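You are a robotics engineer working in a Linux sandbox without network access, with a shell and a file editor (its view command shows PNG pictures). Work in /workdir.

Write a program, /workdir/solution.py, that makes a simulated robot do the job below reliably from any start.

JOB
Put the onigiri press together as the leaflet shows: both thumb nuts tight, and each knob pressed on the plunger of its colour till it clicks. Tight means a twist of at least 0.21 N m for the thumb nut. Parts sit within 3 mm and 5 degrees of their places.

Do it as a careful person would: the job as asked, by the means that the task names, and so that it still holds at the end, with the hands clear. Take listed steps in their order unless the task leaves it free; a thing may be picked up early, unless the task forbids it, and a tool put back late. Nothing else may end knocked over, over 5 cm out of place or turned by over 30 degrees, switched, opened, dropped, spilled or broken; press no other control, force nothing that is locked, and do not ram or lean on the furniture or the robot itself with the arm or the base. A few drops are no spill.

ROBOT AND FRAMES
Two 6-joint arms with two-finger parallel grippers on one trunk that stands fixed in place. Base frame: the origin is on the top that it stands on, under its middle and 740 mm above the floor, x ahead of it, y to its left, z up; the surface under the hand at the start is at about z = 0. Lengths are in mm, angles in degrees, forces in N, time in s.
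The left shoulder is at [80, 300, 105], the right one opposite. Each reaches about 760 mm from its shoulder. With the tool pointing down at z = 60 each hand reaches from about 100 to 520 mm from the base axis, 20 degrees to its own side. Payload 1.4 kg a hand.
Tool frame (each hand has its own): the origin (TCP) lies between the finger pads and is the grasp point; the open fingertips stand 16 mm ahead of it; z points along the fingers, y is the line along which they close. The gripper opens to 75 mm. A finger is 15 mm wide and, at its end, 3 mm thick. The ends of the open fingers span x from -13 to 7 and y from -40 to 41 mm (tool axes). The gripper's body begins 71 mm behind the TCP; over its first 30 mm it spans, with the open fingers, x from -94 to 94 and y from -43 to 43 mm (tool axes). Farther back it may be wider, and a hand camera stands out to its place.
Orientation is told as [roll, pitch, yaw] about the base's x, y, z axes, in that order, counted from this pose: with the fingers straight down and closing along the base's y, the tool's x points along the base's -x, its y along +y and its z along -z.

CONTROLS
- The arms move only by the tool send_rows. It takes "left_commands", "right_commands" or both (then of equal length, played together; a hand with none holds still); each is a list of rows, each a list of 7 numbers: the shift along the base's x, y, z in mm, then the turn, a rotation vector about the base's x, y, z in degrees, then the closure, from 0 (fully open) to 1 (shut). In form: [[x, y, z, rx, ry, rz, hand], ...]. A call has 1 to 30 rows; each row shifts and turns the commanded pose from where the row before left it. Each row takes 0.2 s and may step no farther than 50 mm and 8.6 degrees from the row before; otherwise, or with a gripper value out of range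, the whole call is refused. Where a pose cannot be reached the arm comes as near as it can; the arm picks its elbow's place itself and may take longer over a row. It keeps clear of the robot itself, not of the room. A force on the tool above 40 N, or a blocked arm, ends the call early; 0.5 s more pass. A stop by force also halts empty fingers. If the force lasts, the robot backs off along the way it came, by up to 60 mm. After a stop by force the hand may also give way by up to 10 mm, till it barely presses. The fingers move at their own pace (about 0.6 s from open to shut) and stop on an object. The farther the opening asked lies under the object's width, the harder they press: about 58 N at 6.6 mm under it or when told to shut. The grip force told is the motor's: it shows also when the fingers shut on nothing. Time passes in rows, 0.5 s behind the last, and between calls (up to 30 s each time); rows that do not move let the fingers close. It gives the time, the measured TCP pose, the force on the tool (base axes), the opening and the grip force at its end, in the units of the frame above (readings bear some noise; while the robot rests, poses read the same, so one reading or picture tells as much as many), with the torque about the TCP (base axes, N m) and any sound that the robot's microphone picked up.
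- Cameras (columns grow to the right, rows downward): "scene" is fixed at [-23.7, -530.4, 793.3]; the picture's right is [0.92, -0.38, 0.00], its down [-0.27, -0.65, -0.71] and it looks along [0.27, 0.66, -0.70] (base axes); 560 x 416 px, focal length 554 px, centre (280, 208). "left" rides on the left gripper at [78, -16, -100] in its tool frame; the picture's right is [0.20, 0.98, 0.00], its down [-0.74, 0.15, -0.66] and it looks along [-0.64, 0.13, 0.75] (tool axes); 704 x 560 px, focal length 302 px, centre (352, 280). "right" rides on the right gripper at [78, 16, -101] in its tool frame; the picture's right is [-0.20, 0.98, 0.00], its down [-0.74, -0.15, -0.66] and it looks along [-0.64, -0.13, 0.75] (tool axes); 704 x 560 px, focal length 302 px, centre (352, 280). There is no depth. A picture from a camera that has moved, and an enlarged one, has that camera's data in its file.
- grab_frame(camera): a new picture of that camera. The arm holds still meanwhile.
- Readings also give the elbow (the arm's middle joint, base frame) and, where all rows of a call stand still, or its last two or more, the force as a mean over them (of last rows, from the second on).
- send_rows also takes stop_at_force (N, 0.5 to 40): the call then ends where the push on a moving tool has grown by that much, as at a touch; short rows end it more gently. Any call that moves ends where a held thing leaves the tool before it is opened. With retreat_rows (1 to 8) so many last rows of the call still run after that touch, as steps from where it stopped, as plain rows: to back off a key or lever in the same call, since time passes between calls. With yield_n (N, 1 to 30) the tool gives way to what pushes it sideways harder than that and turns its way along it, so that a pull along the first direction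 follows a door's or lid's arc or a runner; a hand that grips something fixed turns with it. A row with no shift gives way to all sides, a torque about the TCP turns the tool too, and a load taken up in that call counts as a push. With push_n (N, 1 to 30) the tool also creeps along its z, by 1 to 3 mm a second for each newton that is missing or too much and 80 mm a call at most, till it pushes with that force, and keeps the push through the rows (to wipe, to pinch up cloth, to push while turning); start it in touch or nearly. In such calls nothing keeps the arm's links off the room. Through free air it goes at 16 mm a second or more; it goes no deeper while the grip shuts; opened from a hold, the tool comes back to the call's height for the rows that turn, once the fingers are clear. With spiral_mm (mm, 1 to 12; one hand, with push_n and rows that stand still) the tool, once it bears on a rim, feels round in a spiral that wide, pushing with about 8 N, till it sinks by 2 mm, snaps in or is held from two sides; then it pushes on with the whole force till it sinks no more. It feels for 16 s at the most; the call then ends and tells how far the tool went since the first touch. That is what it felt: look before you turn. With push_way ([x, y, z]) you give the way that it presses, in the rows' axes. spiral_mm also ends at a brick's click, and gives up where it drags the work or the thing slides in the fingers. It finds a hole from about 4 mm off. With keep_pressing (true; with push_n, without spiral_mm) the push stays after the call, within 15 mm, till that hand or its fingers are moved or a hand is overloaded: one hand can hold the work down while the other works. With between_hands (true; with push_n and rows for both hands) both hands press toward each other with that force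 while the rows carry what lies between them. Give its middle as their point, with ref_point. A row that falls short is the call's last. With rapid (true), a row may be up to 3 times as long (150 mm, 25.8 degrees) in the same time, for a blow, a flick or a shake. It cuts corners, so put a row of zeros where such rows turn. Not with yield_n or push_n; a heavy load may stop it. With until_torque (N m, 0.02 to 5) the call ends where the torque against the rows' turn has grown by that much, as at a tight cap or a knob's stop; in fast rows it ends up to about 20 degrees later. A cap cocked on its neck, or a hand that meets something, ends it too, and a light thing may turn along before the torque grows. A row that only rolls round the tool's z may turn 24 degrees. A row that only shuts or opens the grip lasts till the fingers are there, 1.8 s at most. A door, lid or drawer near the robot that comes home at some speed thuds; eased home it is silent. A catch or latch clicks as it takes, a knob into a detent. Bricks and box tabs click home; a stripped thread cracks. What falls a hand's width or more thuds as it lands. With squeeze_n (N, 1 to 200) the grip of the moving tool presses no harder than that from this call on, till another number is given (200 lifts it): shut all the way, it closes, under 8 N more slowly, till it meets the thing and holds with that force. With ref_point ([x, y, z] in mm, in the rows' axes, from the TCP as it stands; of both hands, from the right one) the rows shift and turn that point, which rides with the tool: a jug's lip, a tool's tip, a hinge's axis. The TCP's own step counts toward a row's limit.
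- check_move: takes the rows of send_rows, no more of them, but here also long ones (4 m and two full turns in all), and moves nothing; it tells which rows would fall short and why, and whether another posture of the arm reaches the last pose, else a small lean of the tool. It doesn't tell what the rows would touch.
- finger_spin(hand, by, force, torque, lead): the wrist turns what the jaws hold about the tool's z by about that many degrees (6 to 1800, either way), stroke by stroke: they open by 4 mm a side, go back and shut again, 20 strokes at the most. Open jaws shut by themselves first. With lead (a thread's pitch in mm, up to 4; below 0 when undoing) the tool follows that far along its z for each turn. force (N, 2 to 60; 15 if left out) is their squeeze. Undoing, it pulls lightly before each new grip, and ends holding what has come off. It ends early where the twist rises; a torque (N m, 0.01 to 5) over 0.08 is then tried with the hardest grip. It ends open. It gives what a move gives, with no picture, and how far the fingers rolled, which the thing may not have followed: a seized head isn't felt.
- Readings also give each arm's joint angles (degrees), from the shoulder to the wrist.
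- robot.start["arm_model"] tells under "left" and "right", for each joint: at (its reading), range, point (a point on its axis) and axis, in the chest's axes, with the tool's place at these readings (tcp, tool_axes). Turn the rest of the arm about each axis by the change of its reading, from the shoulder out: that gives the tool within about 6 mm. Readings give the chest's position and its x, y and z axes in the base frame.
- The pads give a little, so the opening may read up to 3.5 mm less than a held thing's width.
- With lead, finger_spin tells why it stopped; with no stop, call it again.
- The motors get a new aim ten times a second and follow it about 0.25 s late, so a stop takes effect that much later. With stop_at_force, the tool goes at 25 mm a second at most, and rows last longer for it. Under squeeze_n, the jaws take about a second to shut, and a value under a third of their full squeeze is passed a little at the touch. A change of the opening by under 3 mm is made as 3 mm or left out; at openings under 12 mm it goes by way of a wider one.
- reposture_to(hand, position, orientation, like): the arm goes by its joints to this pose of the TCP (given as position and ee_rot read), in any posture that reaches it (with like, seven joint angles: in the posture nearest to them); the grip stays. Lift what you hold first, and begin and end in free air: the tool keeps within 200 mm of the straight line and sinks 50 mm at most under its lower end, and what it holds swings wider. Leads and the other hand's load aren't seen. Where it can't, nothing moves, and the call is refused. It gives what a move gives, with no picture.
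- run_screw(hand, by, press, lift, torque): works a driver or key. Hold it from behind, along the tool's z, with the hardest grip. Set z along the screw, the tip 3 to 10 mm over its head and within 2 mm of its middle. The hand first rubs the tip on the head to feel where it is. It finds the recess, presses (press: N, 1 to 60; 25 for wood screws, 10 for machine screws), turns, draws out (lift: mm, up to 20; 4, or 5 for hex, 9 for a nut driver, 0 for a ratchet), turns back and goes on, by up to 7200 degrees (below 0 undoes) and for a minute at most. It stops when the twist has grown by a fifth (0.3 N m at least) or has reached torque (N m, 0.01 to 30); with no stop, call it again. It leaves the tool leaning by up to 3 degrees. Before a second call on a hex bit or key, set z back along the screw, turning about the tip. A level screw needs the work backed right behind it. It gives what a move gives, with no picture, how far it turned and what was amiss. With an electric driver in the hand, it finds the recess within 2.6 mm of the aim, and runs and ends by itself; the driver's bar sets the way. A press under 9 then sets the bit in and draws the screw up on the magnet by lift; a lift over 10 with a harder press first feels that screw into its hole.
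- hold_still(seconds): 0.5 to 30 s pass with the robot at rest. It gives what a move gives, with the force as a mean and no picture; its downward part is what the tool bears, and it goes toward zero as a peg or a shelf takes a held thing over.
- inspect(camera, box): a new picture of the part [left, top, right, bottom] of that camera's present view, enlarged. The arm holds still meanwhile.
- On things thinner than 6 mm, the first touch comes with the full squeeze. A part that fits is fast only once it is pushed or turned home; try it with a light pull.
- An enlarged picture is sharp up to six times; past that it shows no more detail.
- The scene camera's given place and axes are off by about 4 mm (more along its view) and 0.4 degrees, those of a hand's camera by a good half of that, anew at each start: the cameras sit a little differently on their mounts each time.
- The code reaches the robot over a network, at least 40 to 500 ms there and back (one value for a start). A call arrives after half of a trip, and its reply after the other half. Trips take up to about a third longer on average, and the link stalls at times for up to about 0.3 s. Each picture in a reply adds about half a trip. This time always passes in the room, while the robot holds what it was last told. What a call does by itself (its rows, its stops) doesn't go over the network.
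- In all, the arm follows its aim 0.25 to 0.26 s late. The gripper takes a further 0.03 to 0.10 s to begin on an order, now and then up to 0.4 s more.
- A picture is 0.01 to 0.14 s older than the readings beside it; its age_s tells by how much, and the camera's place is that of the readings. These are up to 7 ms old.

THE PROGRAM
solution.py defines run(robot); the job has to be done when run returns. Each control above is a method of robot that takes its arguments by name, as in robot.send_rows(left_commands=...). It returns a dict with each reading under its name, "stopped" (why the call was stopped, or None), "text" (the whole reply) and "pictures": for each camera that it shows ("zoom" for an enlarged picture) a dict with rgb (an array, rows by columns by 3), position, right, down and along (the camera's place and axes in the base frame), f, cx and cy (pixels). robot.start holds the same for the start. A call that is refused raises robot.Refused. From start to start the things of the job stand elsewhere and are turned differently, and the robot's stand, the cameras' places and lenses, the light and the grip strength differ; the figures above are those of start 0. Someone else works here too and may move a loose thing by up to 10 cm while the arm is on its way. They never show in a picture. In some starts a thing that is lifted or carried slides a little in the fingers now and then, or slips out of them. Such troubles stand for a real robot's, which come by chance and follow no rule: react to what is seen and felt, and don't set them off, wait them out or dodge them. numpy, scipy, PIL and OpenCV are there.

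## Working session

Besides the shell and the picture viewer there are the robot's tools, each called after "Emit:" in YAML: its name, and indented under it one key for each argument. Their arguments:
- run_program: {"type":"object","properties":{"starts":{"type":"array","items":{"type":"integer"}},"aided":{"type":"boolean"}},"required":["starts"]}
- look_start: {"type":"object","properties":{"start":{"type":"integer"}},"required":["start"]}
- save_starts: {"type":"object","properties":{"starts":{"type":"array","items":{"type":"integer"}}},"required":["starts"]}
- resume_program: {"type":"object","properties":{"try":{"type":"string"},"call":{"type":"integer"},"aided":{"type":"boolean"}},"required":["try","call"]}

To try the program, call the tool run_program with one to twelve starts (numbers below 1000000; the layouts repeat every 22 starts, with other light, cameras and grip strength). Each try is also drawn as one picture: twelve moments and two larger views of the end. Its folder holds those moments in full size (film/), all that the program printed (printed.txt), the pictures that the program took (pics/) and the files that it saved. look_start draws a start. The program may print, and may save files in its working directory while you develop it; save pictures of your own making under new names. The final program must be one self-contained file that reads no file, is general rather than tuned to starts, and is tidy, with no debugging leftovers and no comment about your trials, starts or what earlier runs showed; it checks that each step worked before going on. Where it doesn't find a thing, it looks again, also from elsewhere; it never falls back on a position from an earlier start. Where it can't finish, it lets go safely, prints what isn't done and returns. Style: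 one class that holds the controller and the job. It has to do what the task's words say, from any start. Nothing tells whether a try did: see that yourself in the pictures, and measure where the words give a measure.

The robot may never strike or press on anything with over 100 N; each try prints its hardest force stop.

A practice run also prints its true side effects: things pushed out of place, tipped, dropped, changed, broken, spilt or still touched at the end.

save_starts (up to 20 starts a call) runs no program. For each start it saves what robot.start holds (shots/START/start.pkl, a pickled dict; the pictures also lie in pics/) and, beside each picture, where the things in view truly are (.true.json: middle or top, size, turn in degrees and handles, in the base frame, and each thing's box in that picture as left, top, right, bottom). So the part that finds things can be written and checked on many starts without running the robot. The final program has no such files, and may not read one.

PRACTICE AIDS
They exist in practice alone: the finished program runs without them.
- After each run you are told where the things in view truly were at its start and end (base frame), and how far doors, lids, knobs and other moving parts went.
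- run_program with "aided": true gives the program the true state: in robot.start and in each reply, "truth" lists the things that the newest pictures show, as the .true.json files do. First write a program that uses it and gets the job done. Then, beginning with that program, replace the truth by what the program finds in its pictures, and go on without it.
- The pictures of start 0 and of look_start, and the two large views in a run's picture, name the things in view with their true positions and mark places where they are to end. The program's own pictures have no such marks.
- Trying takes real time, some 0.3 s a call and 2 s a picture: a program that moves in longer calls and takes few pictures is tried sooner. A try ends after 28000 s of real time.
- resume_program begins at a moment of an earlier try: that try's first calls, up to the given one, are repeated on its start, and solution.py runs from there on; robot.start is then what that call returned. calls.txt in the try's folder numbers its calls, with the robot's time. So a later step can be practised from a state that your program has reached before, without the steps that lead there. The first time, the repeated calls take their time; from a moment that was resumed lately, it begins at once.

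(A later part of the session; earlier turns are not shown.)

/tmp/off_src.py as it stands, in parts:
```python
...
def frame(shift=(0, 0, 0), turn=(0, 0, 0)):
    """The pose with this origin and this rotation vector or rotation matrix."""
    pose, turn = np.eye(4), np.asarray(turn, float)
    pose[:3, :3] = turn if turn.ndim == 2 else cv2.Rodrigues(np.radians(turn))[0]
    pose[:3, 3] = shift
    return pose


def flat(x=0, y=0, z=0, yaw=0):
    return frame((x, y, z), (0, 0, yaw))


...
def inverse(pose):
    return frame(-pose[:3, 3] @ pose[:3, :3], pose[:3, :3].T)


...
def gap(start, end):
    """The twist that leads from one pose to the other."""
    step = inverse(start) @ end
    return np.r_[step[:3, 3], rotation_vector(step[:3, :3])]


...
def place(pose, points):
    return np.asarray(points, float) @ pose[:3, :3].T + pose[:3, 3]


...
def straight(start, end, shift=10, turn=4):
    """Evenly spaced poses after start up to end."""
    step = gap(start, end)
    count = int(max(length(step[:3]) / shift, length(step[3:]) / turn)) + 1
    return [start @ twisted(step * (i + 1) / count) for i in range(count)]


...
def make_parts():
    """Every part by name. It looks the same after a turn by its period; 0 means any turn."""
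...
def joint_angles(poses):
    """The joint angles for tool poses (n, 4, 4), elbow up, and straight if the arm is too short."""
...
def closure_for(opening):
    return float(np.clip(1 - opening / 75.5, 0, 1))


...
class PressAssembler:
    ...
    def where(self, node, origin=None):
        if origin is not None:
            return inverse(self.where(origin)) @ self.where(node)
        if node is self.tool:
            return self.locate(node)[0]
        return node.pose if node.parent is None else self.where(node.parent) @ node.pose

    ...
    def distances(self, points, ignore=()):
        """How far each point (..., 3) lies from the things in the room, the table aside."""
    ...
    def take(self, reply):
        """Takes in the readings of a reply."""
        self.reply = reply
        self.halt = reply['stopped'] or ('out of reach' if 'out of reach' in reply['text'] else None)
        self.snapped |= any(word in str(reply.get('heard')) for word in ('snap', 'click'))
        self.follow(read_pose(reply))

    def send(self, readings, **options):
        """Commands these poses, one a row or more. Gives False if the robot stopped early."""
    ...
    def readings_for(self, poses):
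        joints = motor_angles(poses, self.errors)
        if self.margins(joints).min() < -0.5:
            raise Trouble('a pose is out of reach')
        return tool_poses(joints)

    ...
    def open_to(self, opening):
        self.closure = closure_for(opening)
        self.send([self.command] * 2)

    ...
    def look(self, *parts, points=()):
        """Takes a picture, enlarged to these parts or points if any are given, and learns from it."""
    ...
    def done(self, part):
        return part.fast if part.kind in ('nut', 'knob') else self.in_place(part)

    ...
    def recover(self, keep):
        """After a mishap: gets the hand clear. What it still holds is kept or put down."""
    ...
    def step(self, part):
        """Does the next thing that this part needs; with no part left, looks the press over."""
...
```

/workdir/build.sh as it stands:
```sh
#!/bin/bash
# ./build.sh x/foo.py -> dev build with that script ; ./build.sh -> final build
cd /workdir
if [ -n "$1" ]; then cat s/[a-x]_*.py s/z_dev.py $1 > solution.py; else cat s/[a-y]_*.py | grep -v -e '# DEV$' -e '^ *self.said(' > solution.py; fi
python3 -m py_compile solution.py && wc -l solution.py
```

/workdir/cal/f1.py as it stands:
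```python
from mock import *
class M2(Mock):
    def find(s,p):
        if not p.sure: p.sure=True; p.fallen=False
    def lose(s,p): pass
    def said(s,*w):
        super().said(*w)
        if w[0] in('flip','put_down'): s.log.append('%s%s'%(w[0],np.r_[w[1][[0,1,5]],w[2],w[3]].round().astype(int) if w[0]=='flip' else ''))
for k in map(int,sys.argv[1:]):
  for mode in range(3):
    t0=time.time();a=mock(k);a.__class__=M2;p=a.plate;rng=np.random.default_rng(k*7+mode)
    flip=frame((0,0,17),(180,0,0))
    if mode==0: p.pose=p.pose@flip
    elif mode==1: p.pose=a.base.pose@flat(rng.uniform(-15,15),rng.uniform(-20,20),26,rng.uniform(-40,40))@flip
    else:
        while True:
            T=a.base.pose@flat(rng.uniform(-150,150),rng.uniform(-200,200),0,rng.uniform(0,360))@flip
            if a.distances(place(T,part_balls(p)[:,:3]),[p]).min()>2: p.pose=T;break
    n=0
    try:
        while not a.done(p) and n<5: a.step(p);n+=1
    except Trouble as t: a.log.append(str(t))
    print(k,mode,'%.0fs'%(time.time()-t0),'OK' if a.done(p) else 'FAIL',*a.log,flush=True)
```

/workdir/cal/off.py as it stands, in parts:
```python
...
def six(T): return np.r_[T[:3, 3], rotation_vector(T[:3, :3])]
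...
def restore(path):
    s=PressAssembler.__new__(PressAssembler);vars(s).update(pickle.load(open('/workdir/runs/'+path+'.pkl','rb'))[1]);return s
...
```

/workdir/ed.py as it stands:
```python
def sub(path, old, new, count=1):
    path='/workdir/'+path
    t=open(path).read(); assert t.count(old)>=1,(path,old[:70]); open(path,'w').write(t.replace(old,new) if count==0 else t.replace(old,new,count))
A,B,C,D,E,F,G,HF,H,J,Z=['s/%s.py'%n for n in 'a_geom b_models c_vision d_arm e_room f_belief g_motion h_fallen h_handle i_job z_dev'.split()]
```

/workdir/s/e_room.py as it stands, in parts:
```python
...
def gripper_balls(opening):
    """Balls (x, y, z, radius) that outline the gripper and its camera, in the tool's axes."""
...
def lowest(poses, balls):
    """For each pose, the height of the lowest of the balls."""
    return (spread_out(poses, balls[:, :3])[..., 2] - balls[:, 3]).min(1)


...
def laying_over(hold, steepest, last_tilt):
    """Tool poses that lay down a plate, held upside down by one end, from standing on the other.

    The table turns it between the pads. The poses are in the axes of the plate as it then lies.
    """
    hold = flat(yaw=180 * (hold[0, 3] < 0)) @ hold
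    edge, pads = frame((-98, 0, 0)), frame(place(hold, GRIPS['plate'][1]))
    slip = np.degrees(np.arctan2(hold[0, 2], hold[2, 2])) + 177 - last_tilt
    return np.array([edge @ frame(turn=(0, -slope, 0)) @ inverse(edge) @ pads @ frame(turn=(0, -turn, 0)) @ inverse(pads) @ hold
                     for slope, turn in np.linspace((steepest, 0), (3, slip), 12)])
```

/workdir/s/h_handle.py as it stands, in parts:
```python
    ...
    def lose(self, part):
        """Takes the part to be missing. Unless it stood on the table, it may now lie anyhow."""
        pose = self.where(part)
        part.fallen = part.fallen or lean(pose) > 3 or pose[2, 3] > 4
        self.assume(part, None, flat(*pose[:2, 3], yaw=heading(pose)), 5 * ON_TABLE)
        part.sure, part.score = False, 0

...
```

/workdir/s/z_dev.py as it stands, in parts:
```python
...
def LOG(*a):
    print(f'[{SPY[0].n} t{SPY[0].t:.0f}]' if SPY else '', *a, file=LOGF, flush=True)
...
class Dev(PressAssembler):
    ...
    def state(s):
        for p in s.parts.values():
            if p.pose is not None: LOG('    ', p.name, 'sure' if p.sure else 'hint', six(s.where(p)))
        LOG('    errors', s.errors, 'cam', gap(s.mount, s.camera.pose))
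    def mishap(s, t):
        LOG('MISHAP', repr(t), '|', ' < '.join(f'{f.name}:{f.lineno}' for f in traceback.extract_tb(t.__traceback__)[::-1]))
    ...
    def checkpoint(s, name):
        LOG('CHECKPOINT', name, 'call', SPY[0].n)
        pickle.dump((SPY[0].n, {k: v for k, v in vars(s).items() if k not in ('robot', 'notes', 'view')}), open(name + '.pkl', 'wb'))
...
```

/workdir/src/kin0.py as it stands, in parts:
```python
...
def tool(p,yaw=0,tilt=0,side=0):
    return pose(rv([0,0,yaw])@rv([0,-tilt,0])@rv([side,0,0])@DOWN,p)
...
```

```bash
cd /workdir; cat s/i_job.py s/y_run.py; cat cal/off.py
```

```text
    # ------------------------------------------------------------ where the parts belong

    def seat(self, part):
        """Where the part comes to rest when it is let down in its place, before any pressing or turning."""
        if part.kind == 'plate':
            return self.where(self.base) @ flat(z=SLAB_TOP)
        if part.kind == 'bar':
            return self.where(self.base) @ flat(z=SHOULDER)
        if part.kind == 'nut':
            side = -1 if part.name.startswith('first') else 1
            return self.where(self.base) @ flat(side * POST, 0, THREAD_TOP - NUT_LEAD_IN)
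        stud = self.where(self.plate) @ flat(PITCH * (list(COLOURS).index(part.shape) - 1))
        if part.kind == 'ring':
            return stud @ flat(z=PLATE_TOP)
        below = self.where(self.under(part)[0], None)
        if part.kind == 'plunger':
            return stud @ flat(*place(inverse(stud), below[:3, 3])[:2], STUD_TOP)
        return stud @ flat(*place(inverse(stud) @ below, STEM_TOP * UP)[:2], STUD_TOP + STEM_TOP - KNOB_BORE)

    def under(self, part):
        """The part that it goes on or into, if that is small enough to be pictured with it."""
        name = {'ring': 'mould plate', 'plunger': '%s ring' % part.shape, 'knob': '%s plunger' % part.shape}
        return [self.parts[name[part.kind]]] if part.kind in name else []

    def seats(self, part):
        return [self.seat(part) @ flat(yaw=turn) for turn in range(0, 360, part.period or 15)]

    def misplacement(self, part):
        """How far the part is from its place, as a twist."""
        seat = self.seat(part)
        if part.kind == 'nut' and part.fast:
            seat = seat @ flat(z=SHOULDER + BAR_TOP - THREAD_TOP + NUT_LEAD_IN)
        turn = heading(inverse(seat) @ self.where(part))
        if part.period and part.kind != 'nut':
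            turn = part.period * round(turn / part.period)
        return gap(seat @ flat(yaw=turn), self.where(part))

    def nearest_seat(self, part):
        """The part's place in the base's axes, turned as it is nearest to the part."""
        return self.where(part, self.base) @ inverse(twisted(self.misplacement(part)))

    def near_place(self, part):
        miss = self.misplacement(part)
        return length(miss[:2]) < 3 and abs(miss[2]) < 3 and length(miss[3:5]) < 4 and abs(miss[5]) < 5.5

    def in_place(self, part):
        return part.parent is self.base and self.near_place(part) and part.absence < 0.8

    def confirm(self, part):
        """Looks at a part on the press, from elsewhere if need be, and tells if it is in place."""
        seen = part.name in self.look(part, *self.under(part))
        for _ in range(3):
            if seen and self.in_place(part):
                break
            self.face(part)
            seen |= part.name in self.look(part, *self.under(part))
        self.said('confirm', part.name, seen, self.misplacement(part))
        if not seen and not part.fast:
            self.check_press()
            self.lose(part)
        if not self.in_place(part):
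            return False
        if part.kind in ('plate', 'ring', 'plunger', 'bar'):
            self.loosen(part, [0, 0, 1, 1, 1, 0])
            self.constrain(part, self.base, self.nearest_seat(part), [0, 0, 25, 25, 25, 0])
        return True

    # ------------------------------------------------------------ the steps

    def fit(self, part):
        """Takes a part from where it lies and lets it down in its place, or sets it down for a better grip."""
        if self.held() is not part and not self.pick(part):
            return self.make_room(part)
        entry, seat = ENTRIES[part.kind], self.choose_seat(part)
        if seat is None:
            return self.put_down(part)

        def target():
            return self.seats(part)[seat]

        above = self.raised(flat(z=entry + 22) @ target() @ inverse(part.pose), THREAD_TOP + 10, self.balls())
        if above is not None:
            self.travel(above)
        if not self.shows_press(self.look()):
            self.check_press()
        self.carry(part, flat(z=entry) @ target())
        if not self.shows_press(self.look()):
            self.check_press()
            self.carry(part, flat(z=entry) @ target())
            self.look()
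        self.snapped = False
        for _ in range(3):
            self.line_up(part, target, entry + 3)
            if self.next_step() is not part:
                raise Trouble('the %s is in doubt' % self.next_step().name)
            if self.lower(part, target):
                break
            self.glide(flat(z=entry + 4) @ target() @ inverse(part.pose), 6)
            self.look()
        else:
            raise Trouble('the %s does not go into its place' % part.name)
        if part.kind == 'knob':
            self.press_home(part)
        self.release(part, self.base)
        self.withdraw(part)
        self.confirm(part)

    def shows_press(self, names):
        return any(part.name in names for part in self.known() if self.base is part or self.base is part.parent)

    def check_press(self):
        """Makes sure from elsewhere that the press still stands where it was."""
        for _ in range(3):
            self.face(self.base)
            if self.shows_press(self.look()):
                return
        self.base.sure, self.base.score = False, 0
        raise Trouble('the press is not where it was')

    def press_home(self, knob):
        """Presses the gripped knob straight down, ever harder, till it clicks."""
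        upright = self.where(knob) @ inverse(knob.pose)
        joints, trim = motor_angles([upright], self.errors)[0], np.zeros(6)

        def pressing(force):
            return tool_poses(joints[None] + yielding(joints, knob.pose[:3, 3], -force) + trim)[0]

        force = 0
        while not self.snapped and self.reply['left_contact_force'][2] < 36 and force < 60:
            force += 3
            pushed = self.send(straight(self.command, pressing(force), 3))
            self.said('press', force, self.reply['left_contact_force'], self.reply['left_torque'], gap(upright, self.where(self.tool)), self.tool.joints - joints, joint_angles(self.command[None])[0] - self.tool.joints)
            if not pushed:
                break
            level = flat(z=self.where(self.tool)[2, 3] - upright[2, 3]) @ upright
            trim += 0.5 * (motor_angles([level], self.errors)[0] - self.tool.joints)
        knob.fast = self.snapped
        trim[:] = 0
        self.send(straight(self.command, pressing(0), 5))

    def choose_sweep(self, nut):
        """The grip that turns the nut farthest in one stroke, with the nut's first and last angle."""
        seat, angles, best = self.seat(nut), np.arange(0, 720, 5), None
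        turned = np.array([seat @ flat(yaw=angle) for angle in angles])
        ways = grips(nut)
        for way in [chosen(ways, np.argmax(ways.square & (ways.tilt == tilt))) for tilt in range(-35, 40, 5)]:
            high, low = flat(z=6) @ turned @ way.pose, flat(z=-10) @ turned @ way.pose
            free = np.all([self.margins(motor_angles(poses, self.errors)) > 3.5 for poses in (high, low)], 0)
            free[free] = self.clearances(flat(z=10) @ low[free], gripper_balls(48), [nut, self.base, self.bar]) > 7
            edges = np.flatnonzero(np.diff(np.r_[0, free, 0])).reshape(-1, 2)
            for first, after in edges:
                span = angles[after - 1] - angles[first] - 5
                worth = min(span // 45 * 45, 180) - 3 * abs(way.tilt)
                if span >= 45 and (best is None or worth > best.worth):
                    spare = (span - min(span // 45 * 45, 180)) / 2
                    best = Record(way=way, first=angles[after - 1] - spare, last=angles[first] + 5 + spare, worth=worth)
        if best is None:
            raise Trouble('the %s cannot be turned there' % nut.name)
        return best

    def tighten(self, nut):
        """Screws the nut down, stroke by stroke about its own axis, till the twist is well over the mark."""
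        sweep, turned = self.choose_sweep(nut), 0
        self.said('sweep', sweep.way.tilt, sweep.first, sweep.last)

        def angle():
            """The nut's angle, counted for the flats on which a stroke would begin."""
            return sweep.first + 4 - (sweep.first + 4 - heading(inverse(self.seat(nut)) @ self.where(nut))) % 45

        def arc_of(start, end, rise, hold):
            axis = self.seat(nut)
            height = (inverse(axis) @ self.where(nut))[2, 3] + rise
            angles = np.linspace(start, end, int(abs(end - start) / 16) + 2)
            return list(self.readings_for([axis @ flat(z=height, yaw=turn) @ hold for turn in angles]))

        self.closure, now = closure_for(48), angle()
        start = self.seat(nut) @ flat(z=self.misplacement(nut)[2] + 1.5, yaw=now) @ sweep.way.pose
        above = self.raised(start, self.outline_of(nut)[:, 2].max() + 14, self.balls(48), 0)
        if above is None:
            raise Trouble('there is no room over the %s' % nut.name)
        self.travel(above)
        self.look(nut)
        self.glide(start)
        while not nut.fast:
            if turned > 9 * 360:
                raise Trouble('the %s does not come tight' % nut.name)
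            self.move(arc_of(now, angle(), 1.5, sweep.way.pose), rapid=True)
            self.look(nut)
            now = angle()
            nut.pose = nut.pose @ flat(yaw=now - heading(inverse(self.seat(nut)) @ self.where(nut)))
            self.settle(flat(z=1.5) @ self.where(nut) @ sweep.way.pose, 2)
            if not self.grip(nut, sweep.way):
                raise Trouble('the %s could not be gripped' % nut.name)
            aim, hold = sweep.last, inverse(nut.pose)

            def reached():
                return now + 90 - (now + 90 - heading(inverse(self.seat(nut)) @ self.where(nut))) % 360

            if not self.send(arc_of(now, aim, -3, hold)[1:], until_torque=0.3, rapid=True):
                aim = reached()
                while not nut.fast and aim > sweep.last:
                    aim -= 4
                    self.send(arc_of(aim, aim, -3, hold) * 2)
                    self.said('twist', aim, reached(), self.reply['left_torque'], self.reply['left_contact_force'])
                    nut.fast = self.reply['left_torque'][2] > TIGHT and reached() - aim > 3.5
            self.said('stroke', now, reached(), (inverse(self.seat(nut)) @ self.where(nut))[:3, 3], self.reply['left_torque'], self.reply['left_contact_force'])
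            turned, now = turned + now - reached(), reached()
            self.release(nut, self.base, 20)
        self.withdraw(nut)
        if not self.confirm(nut):
            nut.fast = False
            raise Trouble('the %s has jammed above the bar' % nut.name)

    # ------------------------------------------------------------ the job

    def park_right_arm(self):
        """Draws the right hand up and back, out of the left arm's way."""
        poses = [read_pose(self.reply, 'right')]
        for goal in (frame((370, -297, 150), DOWN), flat(260, -420, 160, -30) @ frame(turn=DOWN)):
            poses += straight(poses[-1], goal, 30, 7)
        self.take(self.robot.send_rows(right_commands=rows_through(poses, 0.0)))

    def done(self, part):
        return part.fast if part.kind in ('nut', 'knob') else self.in_place(part)

    def steps(self):
        """The parts in the leaflet's order."""
        return [part for kind in ENTRIES for part in self.parts.values() if part.kind == kind]

    def covering(self, part):
        """The later parts that already sit on this one."""
        later = list(ENTRIES)[list(ENTRIES).index(part.kind) + 1:] if part.kind != 'nut' else []
        return [other for other in self.steps() if other.kind in later and other.parent is self.base
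                and (part.shape == other.shape or None in (part.shape, other.shape))]

    def next_step(self):
        """The first part that is not done and can still be got at."""
        return next((part for part in self.steps()
                     if not self.done(part) and not any(other.fast for other in self.covering(part))), None)

    def recover(self, keep):
        """After a mishap: gets the hand clear. What it still holds is kept or put down."""
        part = self.held()
        if part:
            self.open_to(0)
            miss = self.misplacement(part)
        if part and not self.holding() and length(miss[:2]) < 15:
            self.assume(part, self.base, self.nearest_seat(part), np.full(6, 2))
            part.absence = 1
        elif part and not self.holding():
            self.lose(part)
        if not self.held():
            self.open_to(max(self.reply['left_opening'], 44))
            self.lift(40)
        elif part.fast or part.kind == 'nut' and miss[2] < 2 and length(miss[:2]) < 4:
            self.release(part, self.base)
            self.withdraw(part)
        else:
            self.lift(ENTRIES[part.kind] + 10)
            self.look(part)
            if not keep:
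                self.put_down(part)

    def begin(self):
        """Finds the parts. The right arm makes way if they lie near it."""
        self.lift(25)
        self.look()
        if not self.survey([self.base]):
            raise Trouble('the base is not to be found')
        if self.reply['right_position'][1] > max(self.where(self.base)[1, 3] - 600, -400):
            self.park_right_arm()
        self.survey(list(self.parts.values()))
        self.work_area = cv2.convexHull(np.float32(np.vstack(list(map(self.outline_of, self.known())))[:, :2]))

    def step(self, part):
        """Does the next thing that this part needs; with no part left, looks the press over."""
        if self.work_area is None:
            self.begin()
        if not self.survey([self.base]):
            raise Trouble('the base is not to be found')
        if self.base.absence > 0.8:
            self.check_press()
        if part and part.parent is self.base and not self.in_place(part) and self.confirm(part):
            return
        if self.held() and self.held() is not part:
            self.put_down(self.held())
        if part is None:
            for _ in range(3):
                self.face(self.bar)
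                self.look()
        elif self.covering(part):
            if self.pick(self.covering(part)[-1]):
                self.put_down(self.held())
        elif part.kind == 'nut' and self.in_place(part):
            self.tighten(part)
        else:
            self.fit(part)

    def assemble(self):
        """Works through the steps, and tries each again after a mishap."""
        tries, mishaps, looked_over = Counter(), 0, False
        while self.next_step() or not looked_over:
            part = self.next_step()
            tries[part and part.name] += 1
            if max(tries.values()) > 10:
                return
            try:
                if mishaps:
                    self.recover(keep=mishaps < 2)
                self.step(part)
                mishaps, looked_over = 0, part is None
                self.finished(part)  # DEV
            except (Trouble, self.robot.Refused) as trouble:
                print('Trying again, as %s.' % trouble)
                self.mishap(trouble)  # DEV
                mishaps += 1

    def leave(self):
        """Lets go of what is held and takes the hand clear of everything."""
        try:
            if self.held():
                self.recover(keep=False)
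            self.lift(30)
            self.travel(PARKED)
        except (Trouble, self.robot.Refused):
            if self.held():
                self.send(straight(self.command, flat(z=-300) @ self.command), stop_at_force=8)
                self.release(self.held(), None)
            self.lift(100)

    def work(self):
        self.assemble()
        self.leave()
        undone = [part.name for part in self.steps() if not self.done(part)]
        print('Not done: %s.' % ', '.join(undone) if undone else 'The press is put together.')


def run(robot):
    PressAssembler(robot).work()
import os;os.environ['OMP_NUM_THREADS']='1';os.environ['OPENBLAS_NUM_THREADS']='1'
import sys,pickle,glob,time,json
exec(compile(''.join(open(f).read() for f in sorted(glob.glob('/workdir/s/[a-x]_*.py'))),'/tmp/off_src.py','exec'))
open('/tmp/off_src.py','w').write(''.join(open(f).read() for f in sorted(glob.glob('/workdir/s/[a-x]_*.py'))))
np.set_printoptions(precision=2, suppress=True, linewidth=200)
def six(T): return np.r_[T[:3, 3], rotation_vector(T[:3, :3])]
def tpose(t):
    T=flat(*t['centre'][:2],0,t['yaw']);n=t['name']
    return T@flat(0,-4.3 if 'triangle' in n else .8 if 'heart' in n else 0)
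def restore(path):
    s=PressAssembler.__new__(PressAssembler);vars(s).update(pickle.load(open('/workdir/runs/'+path+'.pkl','rb'))[1]);return s
FILL={7:[('green knob',250,420)],3:[('thumb nut',300,430)],20:[('thumb nut',330,350)]}
def layout(k):
    a=PressAssembler(Record(start=pickle.load(open(f'/workdir/shots/{k}/start.pkl','rb'))))
    th=json.load(open(f'/workdir/shots/{k}/pics/000_right.true.json'))['things']+[dict(name=n,centre=[x,y,0],yaw=0) for n,x,y in FILL.get(k,[])]
    for t in th:
        for p in a.parts.values():
            if p.pose is None and (t['name'].split()[-2:]==p.name.split()[-2:] or p.kind=='base' and 'press base' in t['name']):
                a.assume(p,None,tpose(t if p.kind!='base' else {**t,'yaw':t['yaw']%180-180}),ON_TABLE);p.sure=True;break
    a.place_leaflet();return a
```

```bash
cd /workdir/cal; cat > /tmp/q.py <<'E'
import sys; sys.path.insert(0,'/workdir/cal')
from off import *
for ck in ('step0','error'):
    a=restore('047_start305/'+ck)
    print(ck,{k:v for k,v in a.reply.items() if k.startswith('left')})
    print('cmd joints',joint_angles(a.command[None]), 'true',six(a.where(a.tool)))
    T=a.where(a.tool);b=gripper_balls(75);P=place(T,b[:,:3]);d=a.distances(P)-b[:,3];print(d.min(),b[d.argmin()],P[d.argmin()],lowest([T],b))
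    print(a.reply['text'][-300:])
print(a.limits)
E
python3 /tmp/q.py
```

```text
step0 {'left_position': [234.7, 272.8, 30.5], 'left_ee_rot': [-3.2, 3.1, -98.3], 'left_contact_force': [-0.3, 0.3, -0.8], 'left_torque': [0.03, -0.06, 0.0], 'left_opening': 74.4, 'left_grasp_force': 0.1, 'left_joint angles': [24.6, -11.9, 0.0, 138.0, 57.9, 92.1, -73.5], 'left_elbow': [29.0, 314.2, 363.0], "left joints allow a turn about the tool's z of": [40.0, -210.0]}
cmd joints [[ 27.02 -12.25 135.6   61.24  96.26 -73.66]] true [ 242.58  267.82   30.4  -135.94 -115.29   -2.46]
5.99287376190216 [ 6.  37.5 16.   0. ] [280.58 268.27  14.46] [13.98]
: 0.0
right_joint angles: [-30.5, 1.6, 0.0, 94.9, 83.3, 90.2, -0.5]
right_elbow: [84.0, -314.1, 368.8]
left joints allow a turn about the tool's z of: [40.0, -210.0]
chest position: [0.0, 0.0, 104.9]
chest axes: [[1.0, 0.0, 0.0], [0.0, 1.0, 0.0], [0.0, 0.0, 1.0]]
stops so far: 1, the hardest at 43 N
error {'left_position': [252.8, 286.3, 226.6], 'left_ee_rot': [23.5, 27.3, -112.7], 'left_contact_force': [-0.4, 0.9, -0.5], 'left_mean force': [0.5, 0.45, -0.62], 'left_torque': [-0.05, -0.02, -0.01], 'left_opening': 74.4, 'left_grasp_force': 0.1, 'left_joint angles': [44.8, -34.1, 0.0, 116.9, 82.7, 122.7, -77.9], 'left_elbow': [-31.0, 389.9, 324.0], "left joints allow a turn about the tool's z of": [30.0, -230.0]}
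cmd joints [[ 44.73 -34.14 116.98  82.59 122.65 -78.04]] true [254.89 278.77 229.95 142.21  83.74  53.95]
76.91602157060407 [ -44.    0. -145.   32.] [158.43 212.46 326.17] [198.85]
: 0.0
right_joint angles: [-30.5, 1.6, 0.0, 94.9, 83.3, 90.2, -0.5]
right_elbow: [84.0, -314.1, 368.8]
left joints allow a turn about the tool's z of: [30.0, -230.0]
chest position: [0.0, 0.0, 104.9]
chest axes: [[1.0, 0.0, 0.0], [0.0, 1.0, 0.0], [0.0, 0.0, 1.0]]
stops so far: 1, the hardest at 43 N
[[-148.    173.  ]
 [ -88.    118.  ]
 [  25.76  175.  ]
 [ -88.     88.  ]
 [   2.    178.  ]
 [-118.    118.  ]]
```

```bash
cd /workdir; cat > /tmp/e.py <<'E'
import sys; sys.path.insert(0,'/workdir')
from ed import *
sub(E,'''    The table turns it between the pads. The poses are in the axes of the plate as it then lies.
    """''','''    The table turns it between the pads, and the tool turns down only once the plate leans well
    over. The poses are in the axes of the plate as it then lies.
    """''')
sub(E,'''    return np.array([edge @ frame(turn=(0, -slope, 0)) @ inverse(edge) @ pads @ frame(turn=(0, -turn, 0)) @ inverse(pads) @ hold
                     for slope, turn in np.linspace((steepest, 0), (3, slip), 12)])''',
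'''    leaning = 45, steepest - 45
    stages = np.r_[np.linspace((steepest, 0), leaning, 6)[:-1], np.linspace(leaning, (3, slip), 9)]
    return np.array([edge @ frame(turn=(0, -slope, 0)) @ inverse(edge)
                     @ pads @ frame(turn=(0, -turn, 0)) @ inverse(pads) @ hold for slope, turn in stages])''')
sub(H,'''        self.look()
        for reading in self.readings_for(flat(z=-3) @ flip.arc):  # DEV
            self.send(straight(self.command, reading))  # DEV
            self.said('arc', gap(self.tool.reading, self.command), self.reply['left_contact_force'], self.reply['left_torque'], self.reply['left_opening'])
        self.open_to(75)
''','''        for reading in self.readings_for(flat(z=-4) @ flip.arc):
            if not self.send(straight(self.command, reading), squeeze_n=12):
                break
            self.said('arc', gap(self.tool.reading, self.command), self.reply['left_contact_force'], self.reply['left_torque'], self.reply['left_opening'])
        self.closure = closure_for(75)
        self.send([self.command] * 2, squeeze_n=200)
''')
E
python3 /tmp/e.py; cd cal; python3 f1.py 19 3 8 2>&1 | cut -c1-250
```

```text
19 0 2s OK mopl:-140/12 flip[465 100  90 100 170] mopl:5/3
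19 1 4s OK mopl:-160/14 put_down mopl:-150/12 flip[465 145  90 114 170] mopl:-5/3
19 2 2s OK mopl:-135/13 flip[465 100  90 105 170] mopl:5/3
3 0 6s FAIL mopl:-145/14 put_down mopl:-145/12 put_down mopl:-145/12 put_down mopl:-145/12 put_down mopl:-145/12 put_down
3 1 8s FAIL mopl:-150/13 put_down mopl:-150/12 put_down mopl:-150/12 put_down mopl:-150/12 put_down mopl:-150/12 put_down
3 2 8s FAIL mopl:-140/15 put_down mopl:-140/11 put_down mopl:-140/11 put_down mopl:-140/11 put_down mopl:-140/11 put_down
8 0 2s OK mopl:-135/12 flip[450 190  90 129 155] mopl:-5/2
8 1 6s FAIL mopl:-180/16 put_down mopl:-180/16 put_down mopl:-180/16 put_down mopl:-180/16 put_down mopl:-180/16 put_down
8 2 2s OK mopl:-130/13 flip[450 190  90 122 155] mopl:-5/2
```

```bash
cd /workdir; sed -i 's/leaning = 45, steepest - 45/leaning = 57, steepest - 57/; s/leaning, 6)\[:-1\], np.linspace(leaning, (3, slip), 9)/leaning, 5)[:-1], np.linspace(leaning, (3, slip), 10)/' s/e_room.py; cd cal; (python3 f1.py 19 3 8 0 1 2 4 5 6 7 9 > /tmp/fa &  python3 f1.py 10 11 12 13 14 15 16 17 18 20 21 > /tmp/fb; wait); cat /tmp/fa /tmp/fb | cut -c1-110
```

```text
19 0 2s OK mopl:-140/12 flip[465 145  90 100 170] mopl:-5/3
19 1 4s OK mopl:-160/14 put_down mopl:-150/12 flip[465 145  90 102 170] mopl:-5/3
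19 2 2s OK mopl:-135/13 flip[465 100  90 105 170] mopl:5/3
3 0 7s FAIL mopl:-145/14 put_down mopl:-145/12 put_down mopl:-145/12 put_down mopl:-145/12 put_down mopl:-145/
3 1 7s FAIL mopl:-150/13 put_down mopl:-150/12 put_down mopl:-150/12 put_down mopl:-150/12 put_down mopl:-150/
3 2 8s FAIL mopl:-140/15 put_down mopl:-140/11 put_down mopl:-140/11 put_down mopl:-140/11 put_down mopl:-140/
8 0 2s OK mopl:-135/12 flip[450 190  90 117 155] mopl:-5/2
8 1 7s FAIL mopl:-180/16 put_down mopl:-180/16 put_down mopl:-180/16 put_down mopl:-180/16 put_down mopl:-180/
8 2 2s OK mopl:-130/13 flip[450 190  90 122 155] mopl:-5/2
0 0 2s OK mopl:-135/11 flip[450 115  90 105 170] mopl:0/3
0 1 2s OK mopl:155/14 flip[450 115  90 109 170] mopl:0/3
0 2 4s OK mopl:-150/20 put_down mopl:-140/12 flip[450 115  90 100 170] mopl:0/3
1 0 2s OK mopl:-135/11 flip[375 160  90 105 170] mopl:-5/3
1 1 3s OK mopl:-180/17 put_down mopl:-145/12 flip[375 160  90 107 170] mopl:-5/3
1 2 2s OK mopl:-140/11 flip[375 160  90 100 170] mopl:-5/3
2 0 2s OK mopl:-140/11 flip[390 160  90 100 170] mopl:-5/3
2 1 4s OK mopl:-170/15 put_down mopl:-145/12 flip[390 160  90 107 170] mopl:-5/3
2 2 2s OK mopl:-150/13 flip[390 160  90 102 170] mopl:-5/3
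4 0 2s OK mopl:-140/13 flip[450 115  90 100 170] mopl:0/3
4 1 2s OK mopl:150/15 flip[225 -35  75  90 170] mopl:-5/3
4 2 2s OK mopl:-145/12 flip[450 160  90 107 170] mopl:-5/3
5 0 2s OK mopl:-135/12 flip[465 100  90 105 170] mopl:5/3
5 1 4s OK mopl:135/13 flip[ 300  400 -120  105  170] mopl:-5/2
5 2 3s OK mopl:-150/14 flip[465 145  90 102 170] mopl:0/3
6 0 3s OK mopl:-145/12 flip[225 115  75 107 170] mopl:0/2
6 1 5s OK mopl:-130/11 flip[225 115  75 110 170] mopl:0/2
6 2 2s OK mopl:-140/12 flip[465 415 -90 112 170] mopl:0/2
7 0 2s OK mopl:-135/13 flip[465 145  90 105 170] mopl:0/2
7 1 7s FAIL mopl:-165/14 put_down mopl:-160/13 put_down mopl:-160/13 put_down mopl:-160/13 put_down mopl:-160/
7 2 7s FAIL mopl:170/18 put_down mopl:-160/13 put_down mopl:-160/13 put_down mopl:-160/13 put_down mopl:-160/1
9 0 2s OK mopl:-145/12 flip[465 160  90 107 170] mopl:-5/3
9 1 2s OK mopl:155/15 flip[450 115  90 109 170] mopl:0/3
9 2 4s OK mopl:-165/14 put_down mopl:-135/11 flip[450 115  90 105 170] mopl:0/3
10 0 2s OK mopl:-135/11 flip[450 115  90 105 170] mopl:0/3
10 1 3s OK mopl:-180/17 put_down mopl:-135/11 flip[450 115  90 105 170] mopl:0/3
10 2 2s OK mopl:-135/12 flip[450 115  90 105 170] mopl:0/3
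11 0 2s OK mopl:-140/12 flip[135 535 -45 112 170] mopl:0/2
11 1 4s OK mopl:-170/15 put_down mopl:-145/12 flip[135 535 -45 119 170] mopl:0/2
11 2 4s OK mopl:-145/21 put_down mopl:-140/12 flip[135 535 -45 112 170] mopl:0/2
12 0 6s FAIL mopl:-155/13 put_down mopl:-155/12 put_down mopl:-155/12 put_down mopl:-155/12 put_down mopl:-155
12 1 6s FAIL mopl:-160/14 put_down mopl:-155/12 put_down mopl:-155/12 put_down mopl:-155/12 put_down mopl:-155
12 2 3s OK mopl:165/15 flip[270 100  90  99 170] mopl:0/2
13 0 2s OK mopl:-155/14 flip[465 415 -90 109 170] mopl:0/2
13 1 4s OK mopl:-175/17 put_down mopl:160/13 flip[300 145 120  92 170] mopl:0/2
13 2 2s OK mopl:-145/12 flip[465 415 -90 119 170] mopl:0/2
14 0 2s OK mopl:-140/11 flip[450 115  90 100 170] mopl:-5/3
14 1 4s OK mopl:-170/15 put_down mopl:-135/11 flip[450 115  90 105 170] mopl:-5/3
14 2 2s OK mopl:-135/13 flip[450 115  90 105 170] mopl:-5/3
15 0 4s OK mopl:-140/11 flip[450 145  90 100 170] mopl:0/2
15 1 3s OK mopl:-135/12 flip[450 145  90 105 170] mopl:0/2
15 2 3s OK mopl:-150/13 flip[450 145  90 114 170] mopl:0/2
16 0 2s OK mopl:-135/12 flip[465 145  90 105 170] mopl:-5/3
16 1 3s OK mopl:-155/15 flip[465 145  90  97 170] mopl:-5/3
16 2 2s OK mopl:-145/13 flip[465 145  90 107 170] mopl:-5/3
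17 0 4s OK mopl:-140/13 flip[ 345  -35 -165  100  170] mopl:5/2
17 1 6s FAIL mopl:-175/16 put_down mopl:-175/16 put_down mopl:-175/16 put_down mopl:-175/16 put_down mopl:-175
17 2 6s FAIL mopl:-160/14 put_down mopl:-160/14 put_down mopl:-160/14 put_down mopl:-160/14 put_down mopl:-160
18 0 2s OK mopl:-150/13 flip[435 295 105 114 170] mopl:0/2
18 1 4s OK mopl:-165/15 put_down mopl:-150/13 flip[435 295 105 114 170] mopl:0/2
18 2 2s OK mopl:-135/11 flip[435 295 105 117 170] mopl:0/2
20 0 2s OK mopl:-135/12 flip[450 145  90 105 170] mopl:0/3
20 1 2s OK mopl:165/15 flip[ 315 -110  120   87  170] mopl:10/3
20 2 2s OK mopl:160/14 flip[ 315 -110  135   80  170] mopl:10/3
21 0 2s OK mopl:-135/12 flip[465 490 -90 105 170] mopl:5/2
21 1 7s FAIL mopl:-175/16 put_down mopl:-165/14 put_down mopl:-160/14 put_down mopl:-165/14 put_down mopl:-160
21 2 3s OK mopl:-145/13 flip[ 120  595 -165  107  170] mopl:0/2
```

```bash
cd /workdir; cat > x/flip305.py <<'E'
def run(robot):
    a = Dev.restore(robot, '046_start305/survey'); SPY[0].n = 45
    try:
        a.take(robot.start); a.command = a.tool.reading; p = a.plate; p.mesh = make_parts()[p.name].mesh
        p.pose = flat(370, 190, 0, 90); p.fallen = True; a.lose(p); a.recover(True)
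        for i in range(5):
            if not a.done(p):
                try: a.step(p)
                except Trouble as t: a.mishap(t); a.recover(True)
                a.checkpoint('step%d' % i)
        print('END', a.done(p))
    except Exception:
        LOG(traceback.format_exc()); a.checkpoint('error'); print('CRASH')
    a.state()
E
./build.sh x/flip305.py
```

```text
2385 solution.py
```

Emit:
resume_program:
  try: "046_start305"
  call: 45

```text
start 305: the program ran to its end; ended at 311 s after 145 calls; force stops 0; side effects: none; picture: runs/048_start305/film.png
truly, at the start (base frame, mm): onigiri press base middle [360.0, 195.0, 57.0], turned -87.0 degrees; mould plate middle [467.0, 95.0, 9.0], turned -89.0 degrees; heart ring middle [115.0, 70.0, 18.0], turned 164.0 degrees; heart plunger middle [217.0, 62.0, 45.0], turned 156.0 degrees; triangle ring middle [135.0, 214.0, 18.0], turned -161.0 degrees; triangle plunger middle [380.0, -15.0, 45.0], turned -137.0 degrees; round ring middle [190.0, -70.0, 18.0], turned 151.0 degrees; round plunger middle [298.0, -81.0, 45.0], turned 80.0 degrees; guide bar middle [535.0, 188.0, 6.0], turned -91.0 degrees; pink knob middle [201.0, 385.0, 15.0], turned -27.0 degrees; yellow knob middle [506.0, 373.0, 15.0], turned -125.0 degrees; green knob middle [199.0, 318.0, 15.0], turned -169.0 degrees; thumb nut middle [394.0, 389.0, 9.0], turned 132.0 degrees; thumb nut middle [465.0, 312.0, 9.0], turned -144.0 degrees; green divider middle [320.0, -275.0, 25.0], turned -90.0 degrees; green divider middle [320.0, -235.0, 25.0], turned -90.0 degrees
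truly, at the end (base frame, mm): onigiri press base middle [360.0, 195.0, 57.0], turned -87.0 degrees; mould plate middle [361.0, 195.0, 29.0], turned -87.0 degrees; heart ring middle [115.0, 70.0, 18.0], turned 164.0 degrees; heart plunger middle [217.0, 62.0, 45.0], turned 156.0 degrees; triangle ring middle [135.0, 214.0, 18.0], turned -161.0 degrees; triangle plunger middle [380.0, -15.0, 45.0], turned -137.0 degrees; round ring middle [190.0, -70.0, 18.0], turned 151.0 degrees; round plunger middle [298.0, -81.0, 45.0], turned 80.0 degrees; guide bar middle [535.0, 188.0, 6.0], turned -91.0 degrees; pink knob middle [201.0, 385.0, 15.0], turned -27.0 degrees; yellow knob middle [506.0, 373.0, 15.0], turned -125.0 degrees; green knob middle [199.0, 318.0, 15.0], turned -169.0 degrees; thumb nut middle [394.0, 389.0, 9.0], turned 132.0 degrees; thumb nut middle [474.0, 313.0, 9.0], turned -147.0 degrees; pink band middle [240.0, -390.0, 50.0], turned -90.0 degrees; bento box middle [370.0, -425.0, 23.0], turned -90.0 degrees
END True
```

```bash
cd /workdir; grep -v -e '] lag' -e '  look' runs/048_start305/log.txt | cut -c1-160 | head -60
```

```text
[49 t88] spot mould plate [317. 136.   6.] 0.87
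[56 t99]    < send_rows stopped in row 10 (left hand): the held thing left the tool; the commanded pose is now the measured one 
[56 t99] MISHAP RuntimeError('the arm was stopped: stopped in row 10 (left hand): the held thing left the tool; the commanded pose is now the measured one') | t
[58 t101] CHECKPOINT step0 call 58
[62 t109] spot mould plate [353. 127.   6.] 0.84
[68 t123] examined mould plate [308.09  71.66  15.78  -4.82 -10.31  57.03] 10.91 0.9
[71 t132] plan mould plate 10 68.0 3.07
[87 t149] grip mould plate 55.4 56.0
[89 t151] hold [ 0.23  0.12  0.98 -0.09  0.2   0.02]
[94 t162]    < send_rows stopped in row 7 (left hand): the held thing left the tool; the commanded pose is now the measured one heard: thud
[94 t162] MISHAP RuntimeError('the arm was stopped: stopped in row 7 (left hand): the held thing left the tool; the commanded pose is now the measured one') | t
[97 t166] CHECKPOINT step1 call 97
[101 t170] spot mould plate [443. 217.   6.] 0.79
[109 t184] examined mould plate [ 451.24  234.14   16.64 -138.01  114.21   -0.5 ] 179.08 0.78
[112 t192] plan mould plate 175 68.0 16.26
[125 t206] grip mould plate 55.4 56.0
[127 t207] hold [-0.62 -0.57 -0.08 -0.03 -0.16  0.33]
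[127 t207] flip [465.  40.   0.   0.   0.  90.] 88.84 170.0
[129 t215] arc [ 1.1   2.05 -1.72 -0.13 -0.03  0.31] [0.1, -0.2, 1.6] [0.04, 0.04, 0.03] 55.8
[130 t216] arc [ 3.74  1.35 -3.05 -0.04  0.33 -0.45] [4.0, -2.2, 0.6] [-0.11, 0.17, 0.02] 55.9
[131 t217] arc [ 5.05  1.06 -3.89 -0.25  0.52 -0.69] [2.0, -2.0, 0.6] [-0.16, 0.08, 0.02] 55.9
[132 t218] arc [ 5.9   0.76 -2.12 -0.25  0.39 -0.71] [0.8, -1.2, 0.0] [-0.14, 0.05, 0.03] 55.9
[133 t220] arc [ 7.72  1.02 -2.14 -0.24  0.26 -0.94] [0.9, -0.3, 0.9] [-0.16, 0.11, 0.0] 55.9
[134 t221] arc [ 3.58  0.16 -0.38 -0.63  0.83 -1.34] [-1.6, -1.7, -0.6] [-0.2, -0.02, 0.03] 55.9
[135 t222] arc [ 7.38  1.14 -0.83 -0.62  1.2  -1.68] [-1.9, -1.3, -0.3] [-0.09, 0.03, -0.05] 55.9
[136 t223] arc [ 3.34  1.27  0.94 -0.33  1.25 -0.47] [-0.1, -1.1, 0.1] [-0.09, 0.0, -0.11] 55.9
[137 t224] arc [ 2.1  -0.03  2.58 -0.27  1.14 -0.51] [-4.8, 0.6, -2.1] [-0.11, 0.0, 0.03] 55.9
[138 t226] arc [ 2.67  0.62  2.53  0.09  0.89 -0.3 ] [-1.6, -0.3, 0.1] [-0.12, 0.07, -0.03] 55.9
[139 t227] arc [ 1.65  0.07  3.19 -0.05  0.93 -0.59] [-0.7, 0.5, -0.5] [-0.11, 0.02, 0.02] 55.9
[140 t228] arc [ 0.9   1.08  3.93 -0.04  0.92 -0.55] [1.4, 0.1, -0.5] [-0.14, 0.08, 0.03] 55.9
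[141 t229] arc [ 0.75  1.22  3.93  0.21  0.83 -0.55] [1.2, 0.1, 0.2] [-0.1, 0.08, -0.02] 55.9
[142 t230] arc [-1.5   1.52  3.61  0.07  0.94 -0.46] [-1.5, 0.7, -0.3] [-0.11, 0.05, -0.02] 55.9
[144 t233] CHECKPOINT step2 call 144
[146 t238] spot mould plate [463.42  26.78   8.5 ] 1
[152 t249] examined mould plate [464.42  26.64  -0.44  -0.21  -0.46  90.2 ] 0.45 0.82
[155 t258] plan mould plate 10 68.0 3.4
[169 t272] grip mould plate 55.4 56.0
[171 t274] hold [-1.7   0.05  0.86  0.08 -0.15 -0.16]
[186 t307] line_up mould plate 13 [-0.29  0.12  0.42  0.12  0.05  0.32] hand [  -0.85   -0.01   19.3  -179.11   -0.24   15.93]
[187 t309] lowered [ 0.84 -0.62  0.44  0.23 -0.12 -0.12] [-2.6, 0.6, -1.3] None
[190 t311] confirm mould plate True [ 0.35 -0.04  0.46  0.27  0.05 -0.11]
[190 t311] CHECKPOINT step3 call 190
[190 t311]      base sure [368.62 197.17  -0.27  -0.02   0.3  -86.78]
[190 t311]      mould plate sure [368.65 196.79  19.74  -0.01   0.29 -86.89]
[190 t311]      guide bar sure [543.06 189.41   0.11  -0.3   -0.55  88.89]
[190 t311]      heart ring sure [122.19  71.58  -0.07   0.02  -0.01 163.07]
[190 t311]      heart plunger sure [224.31  63.92   0.25  -0.01  -0.19 156.42]
[190 t311]      pink knob sure [208.28 387.28  -0.04   0.01   0.01  -0.38]
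[190 t311]      triangle ring sure [141.07 219.54   0.1   -0.15  -0.02  78.88]
[190 t311]      triangle plunger sure [385.77 -10.79   0.53  -0.04  -0.18 102.74]
[190 t311]      yellow knob sure [514.01 374.91   0.07   0.04  -0.03  -3.78]
[190 t311]      round ring sure [198.03 -68.3   -0.04   0.08   0.03  -5.37]
[190 t311]      round plunger sure [305.84 -80.37   0.14  -0.01  -0.12   2.65]
[190 t311]      green knob sure [206.6  319.43  -0.12   0.05   0.01   2.03]
[190 t311]      first thumb nut sure [482.08 315.01   0.01   0.01  -0.    -8.07]
[190 t311]      second thumb nut sure [402.3  391.1   -0.08   0.03  -0.01  -3.33]
[190 t311]     errors [-0.13  0.13  0.04 -2.87 -0.36 -1.32  0.04  0.01  0.21 -2.21  0.82 -0.6   0.26 -0.64  0.01  0.02  0.13  0.14  0.23  0.03 -0.02] cam [-1.84
```

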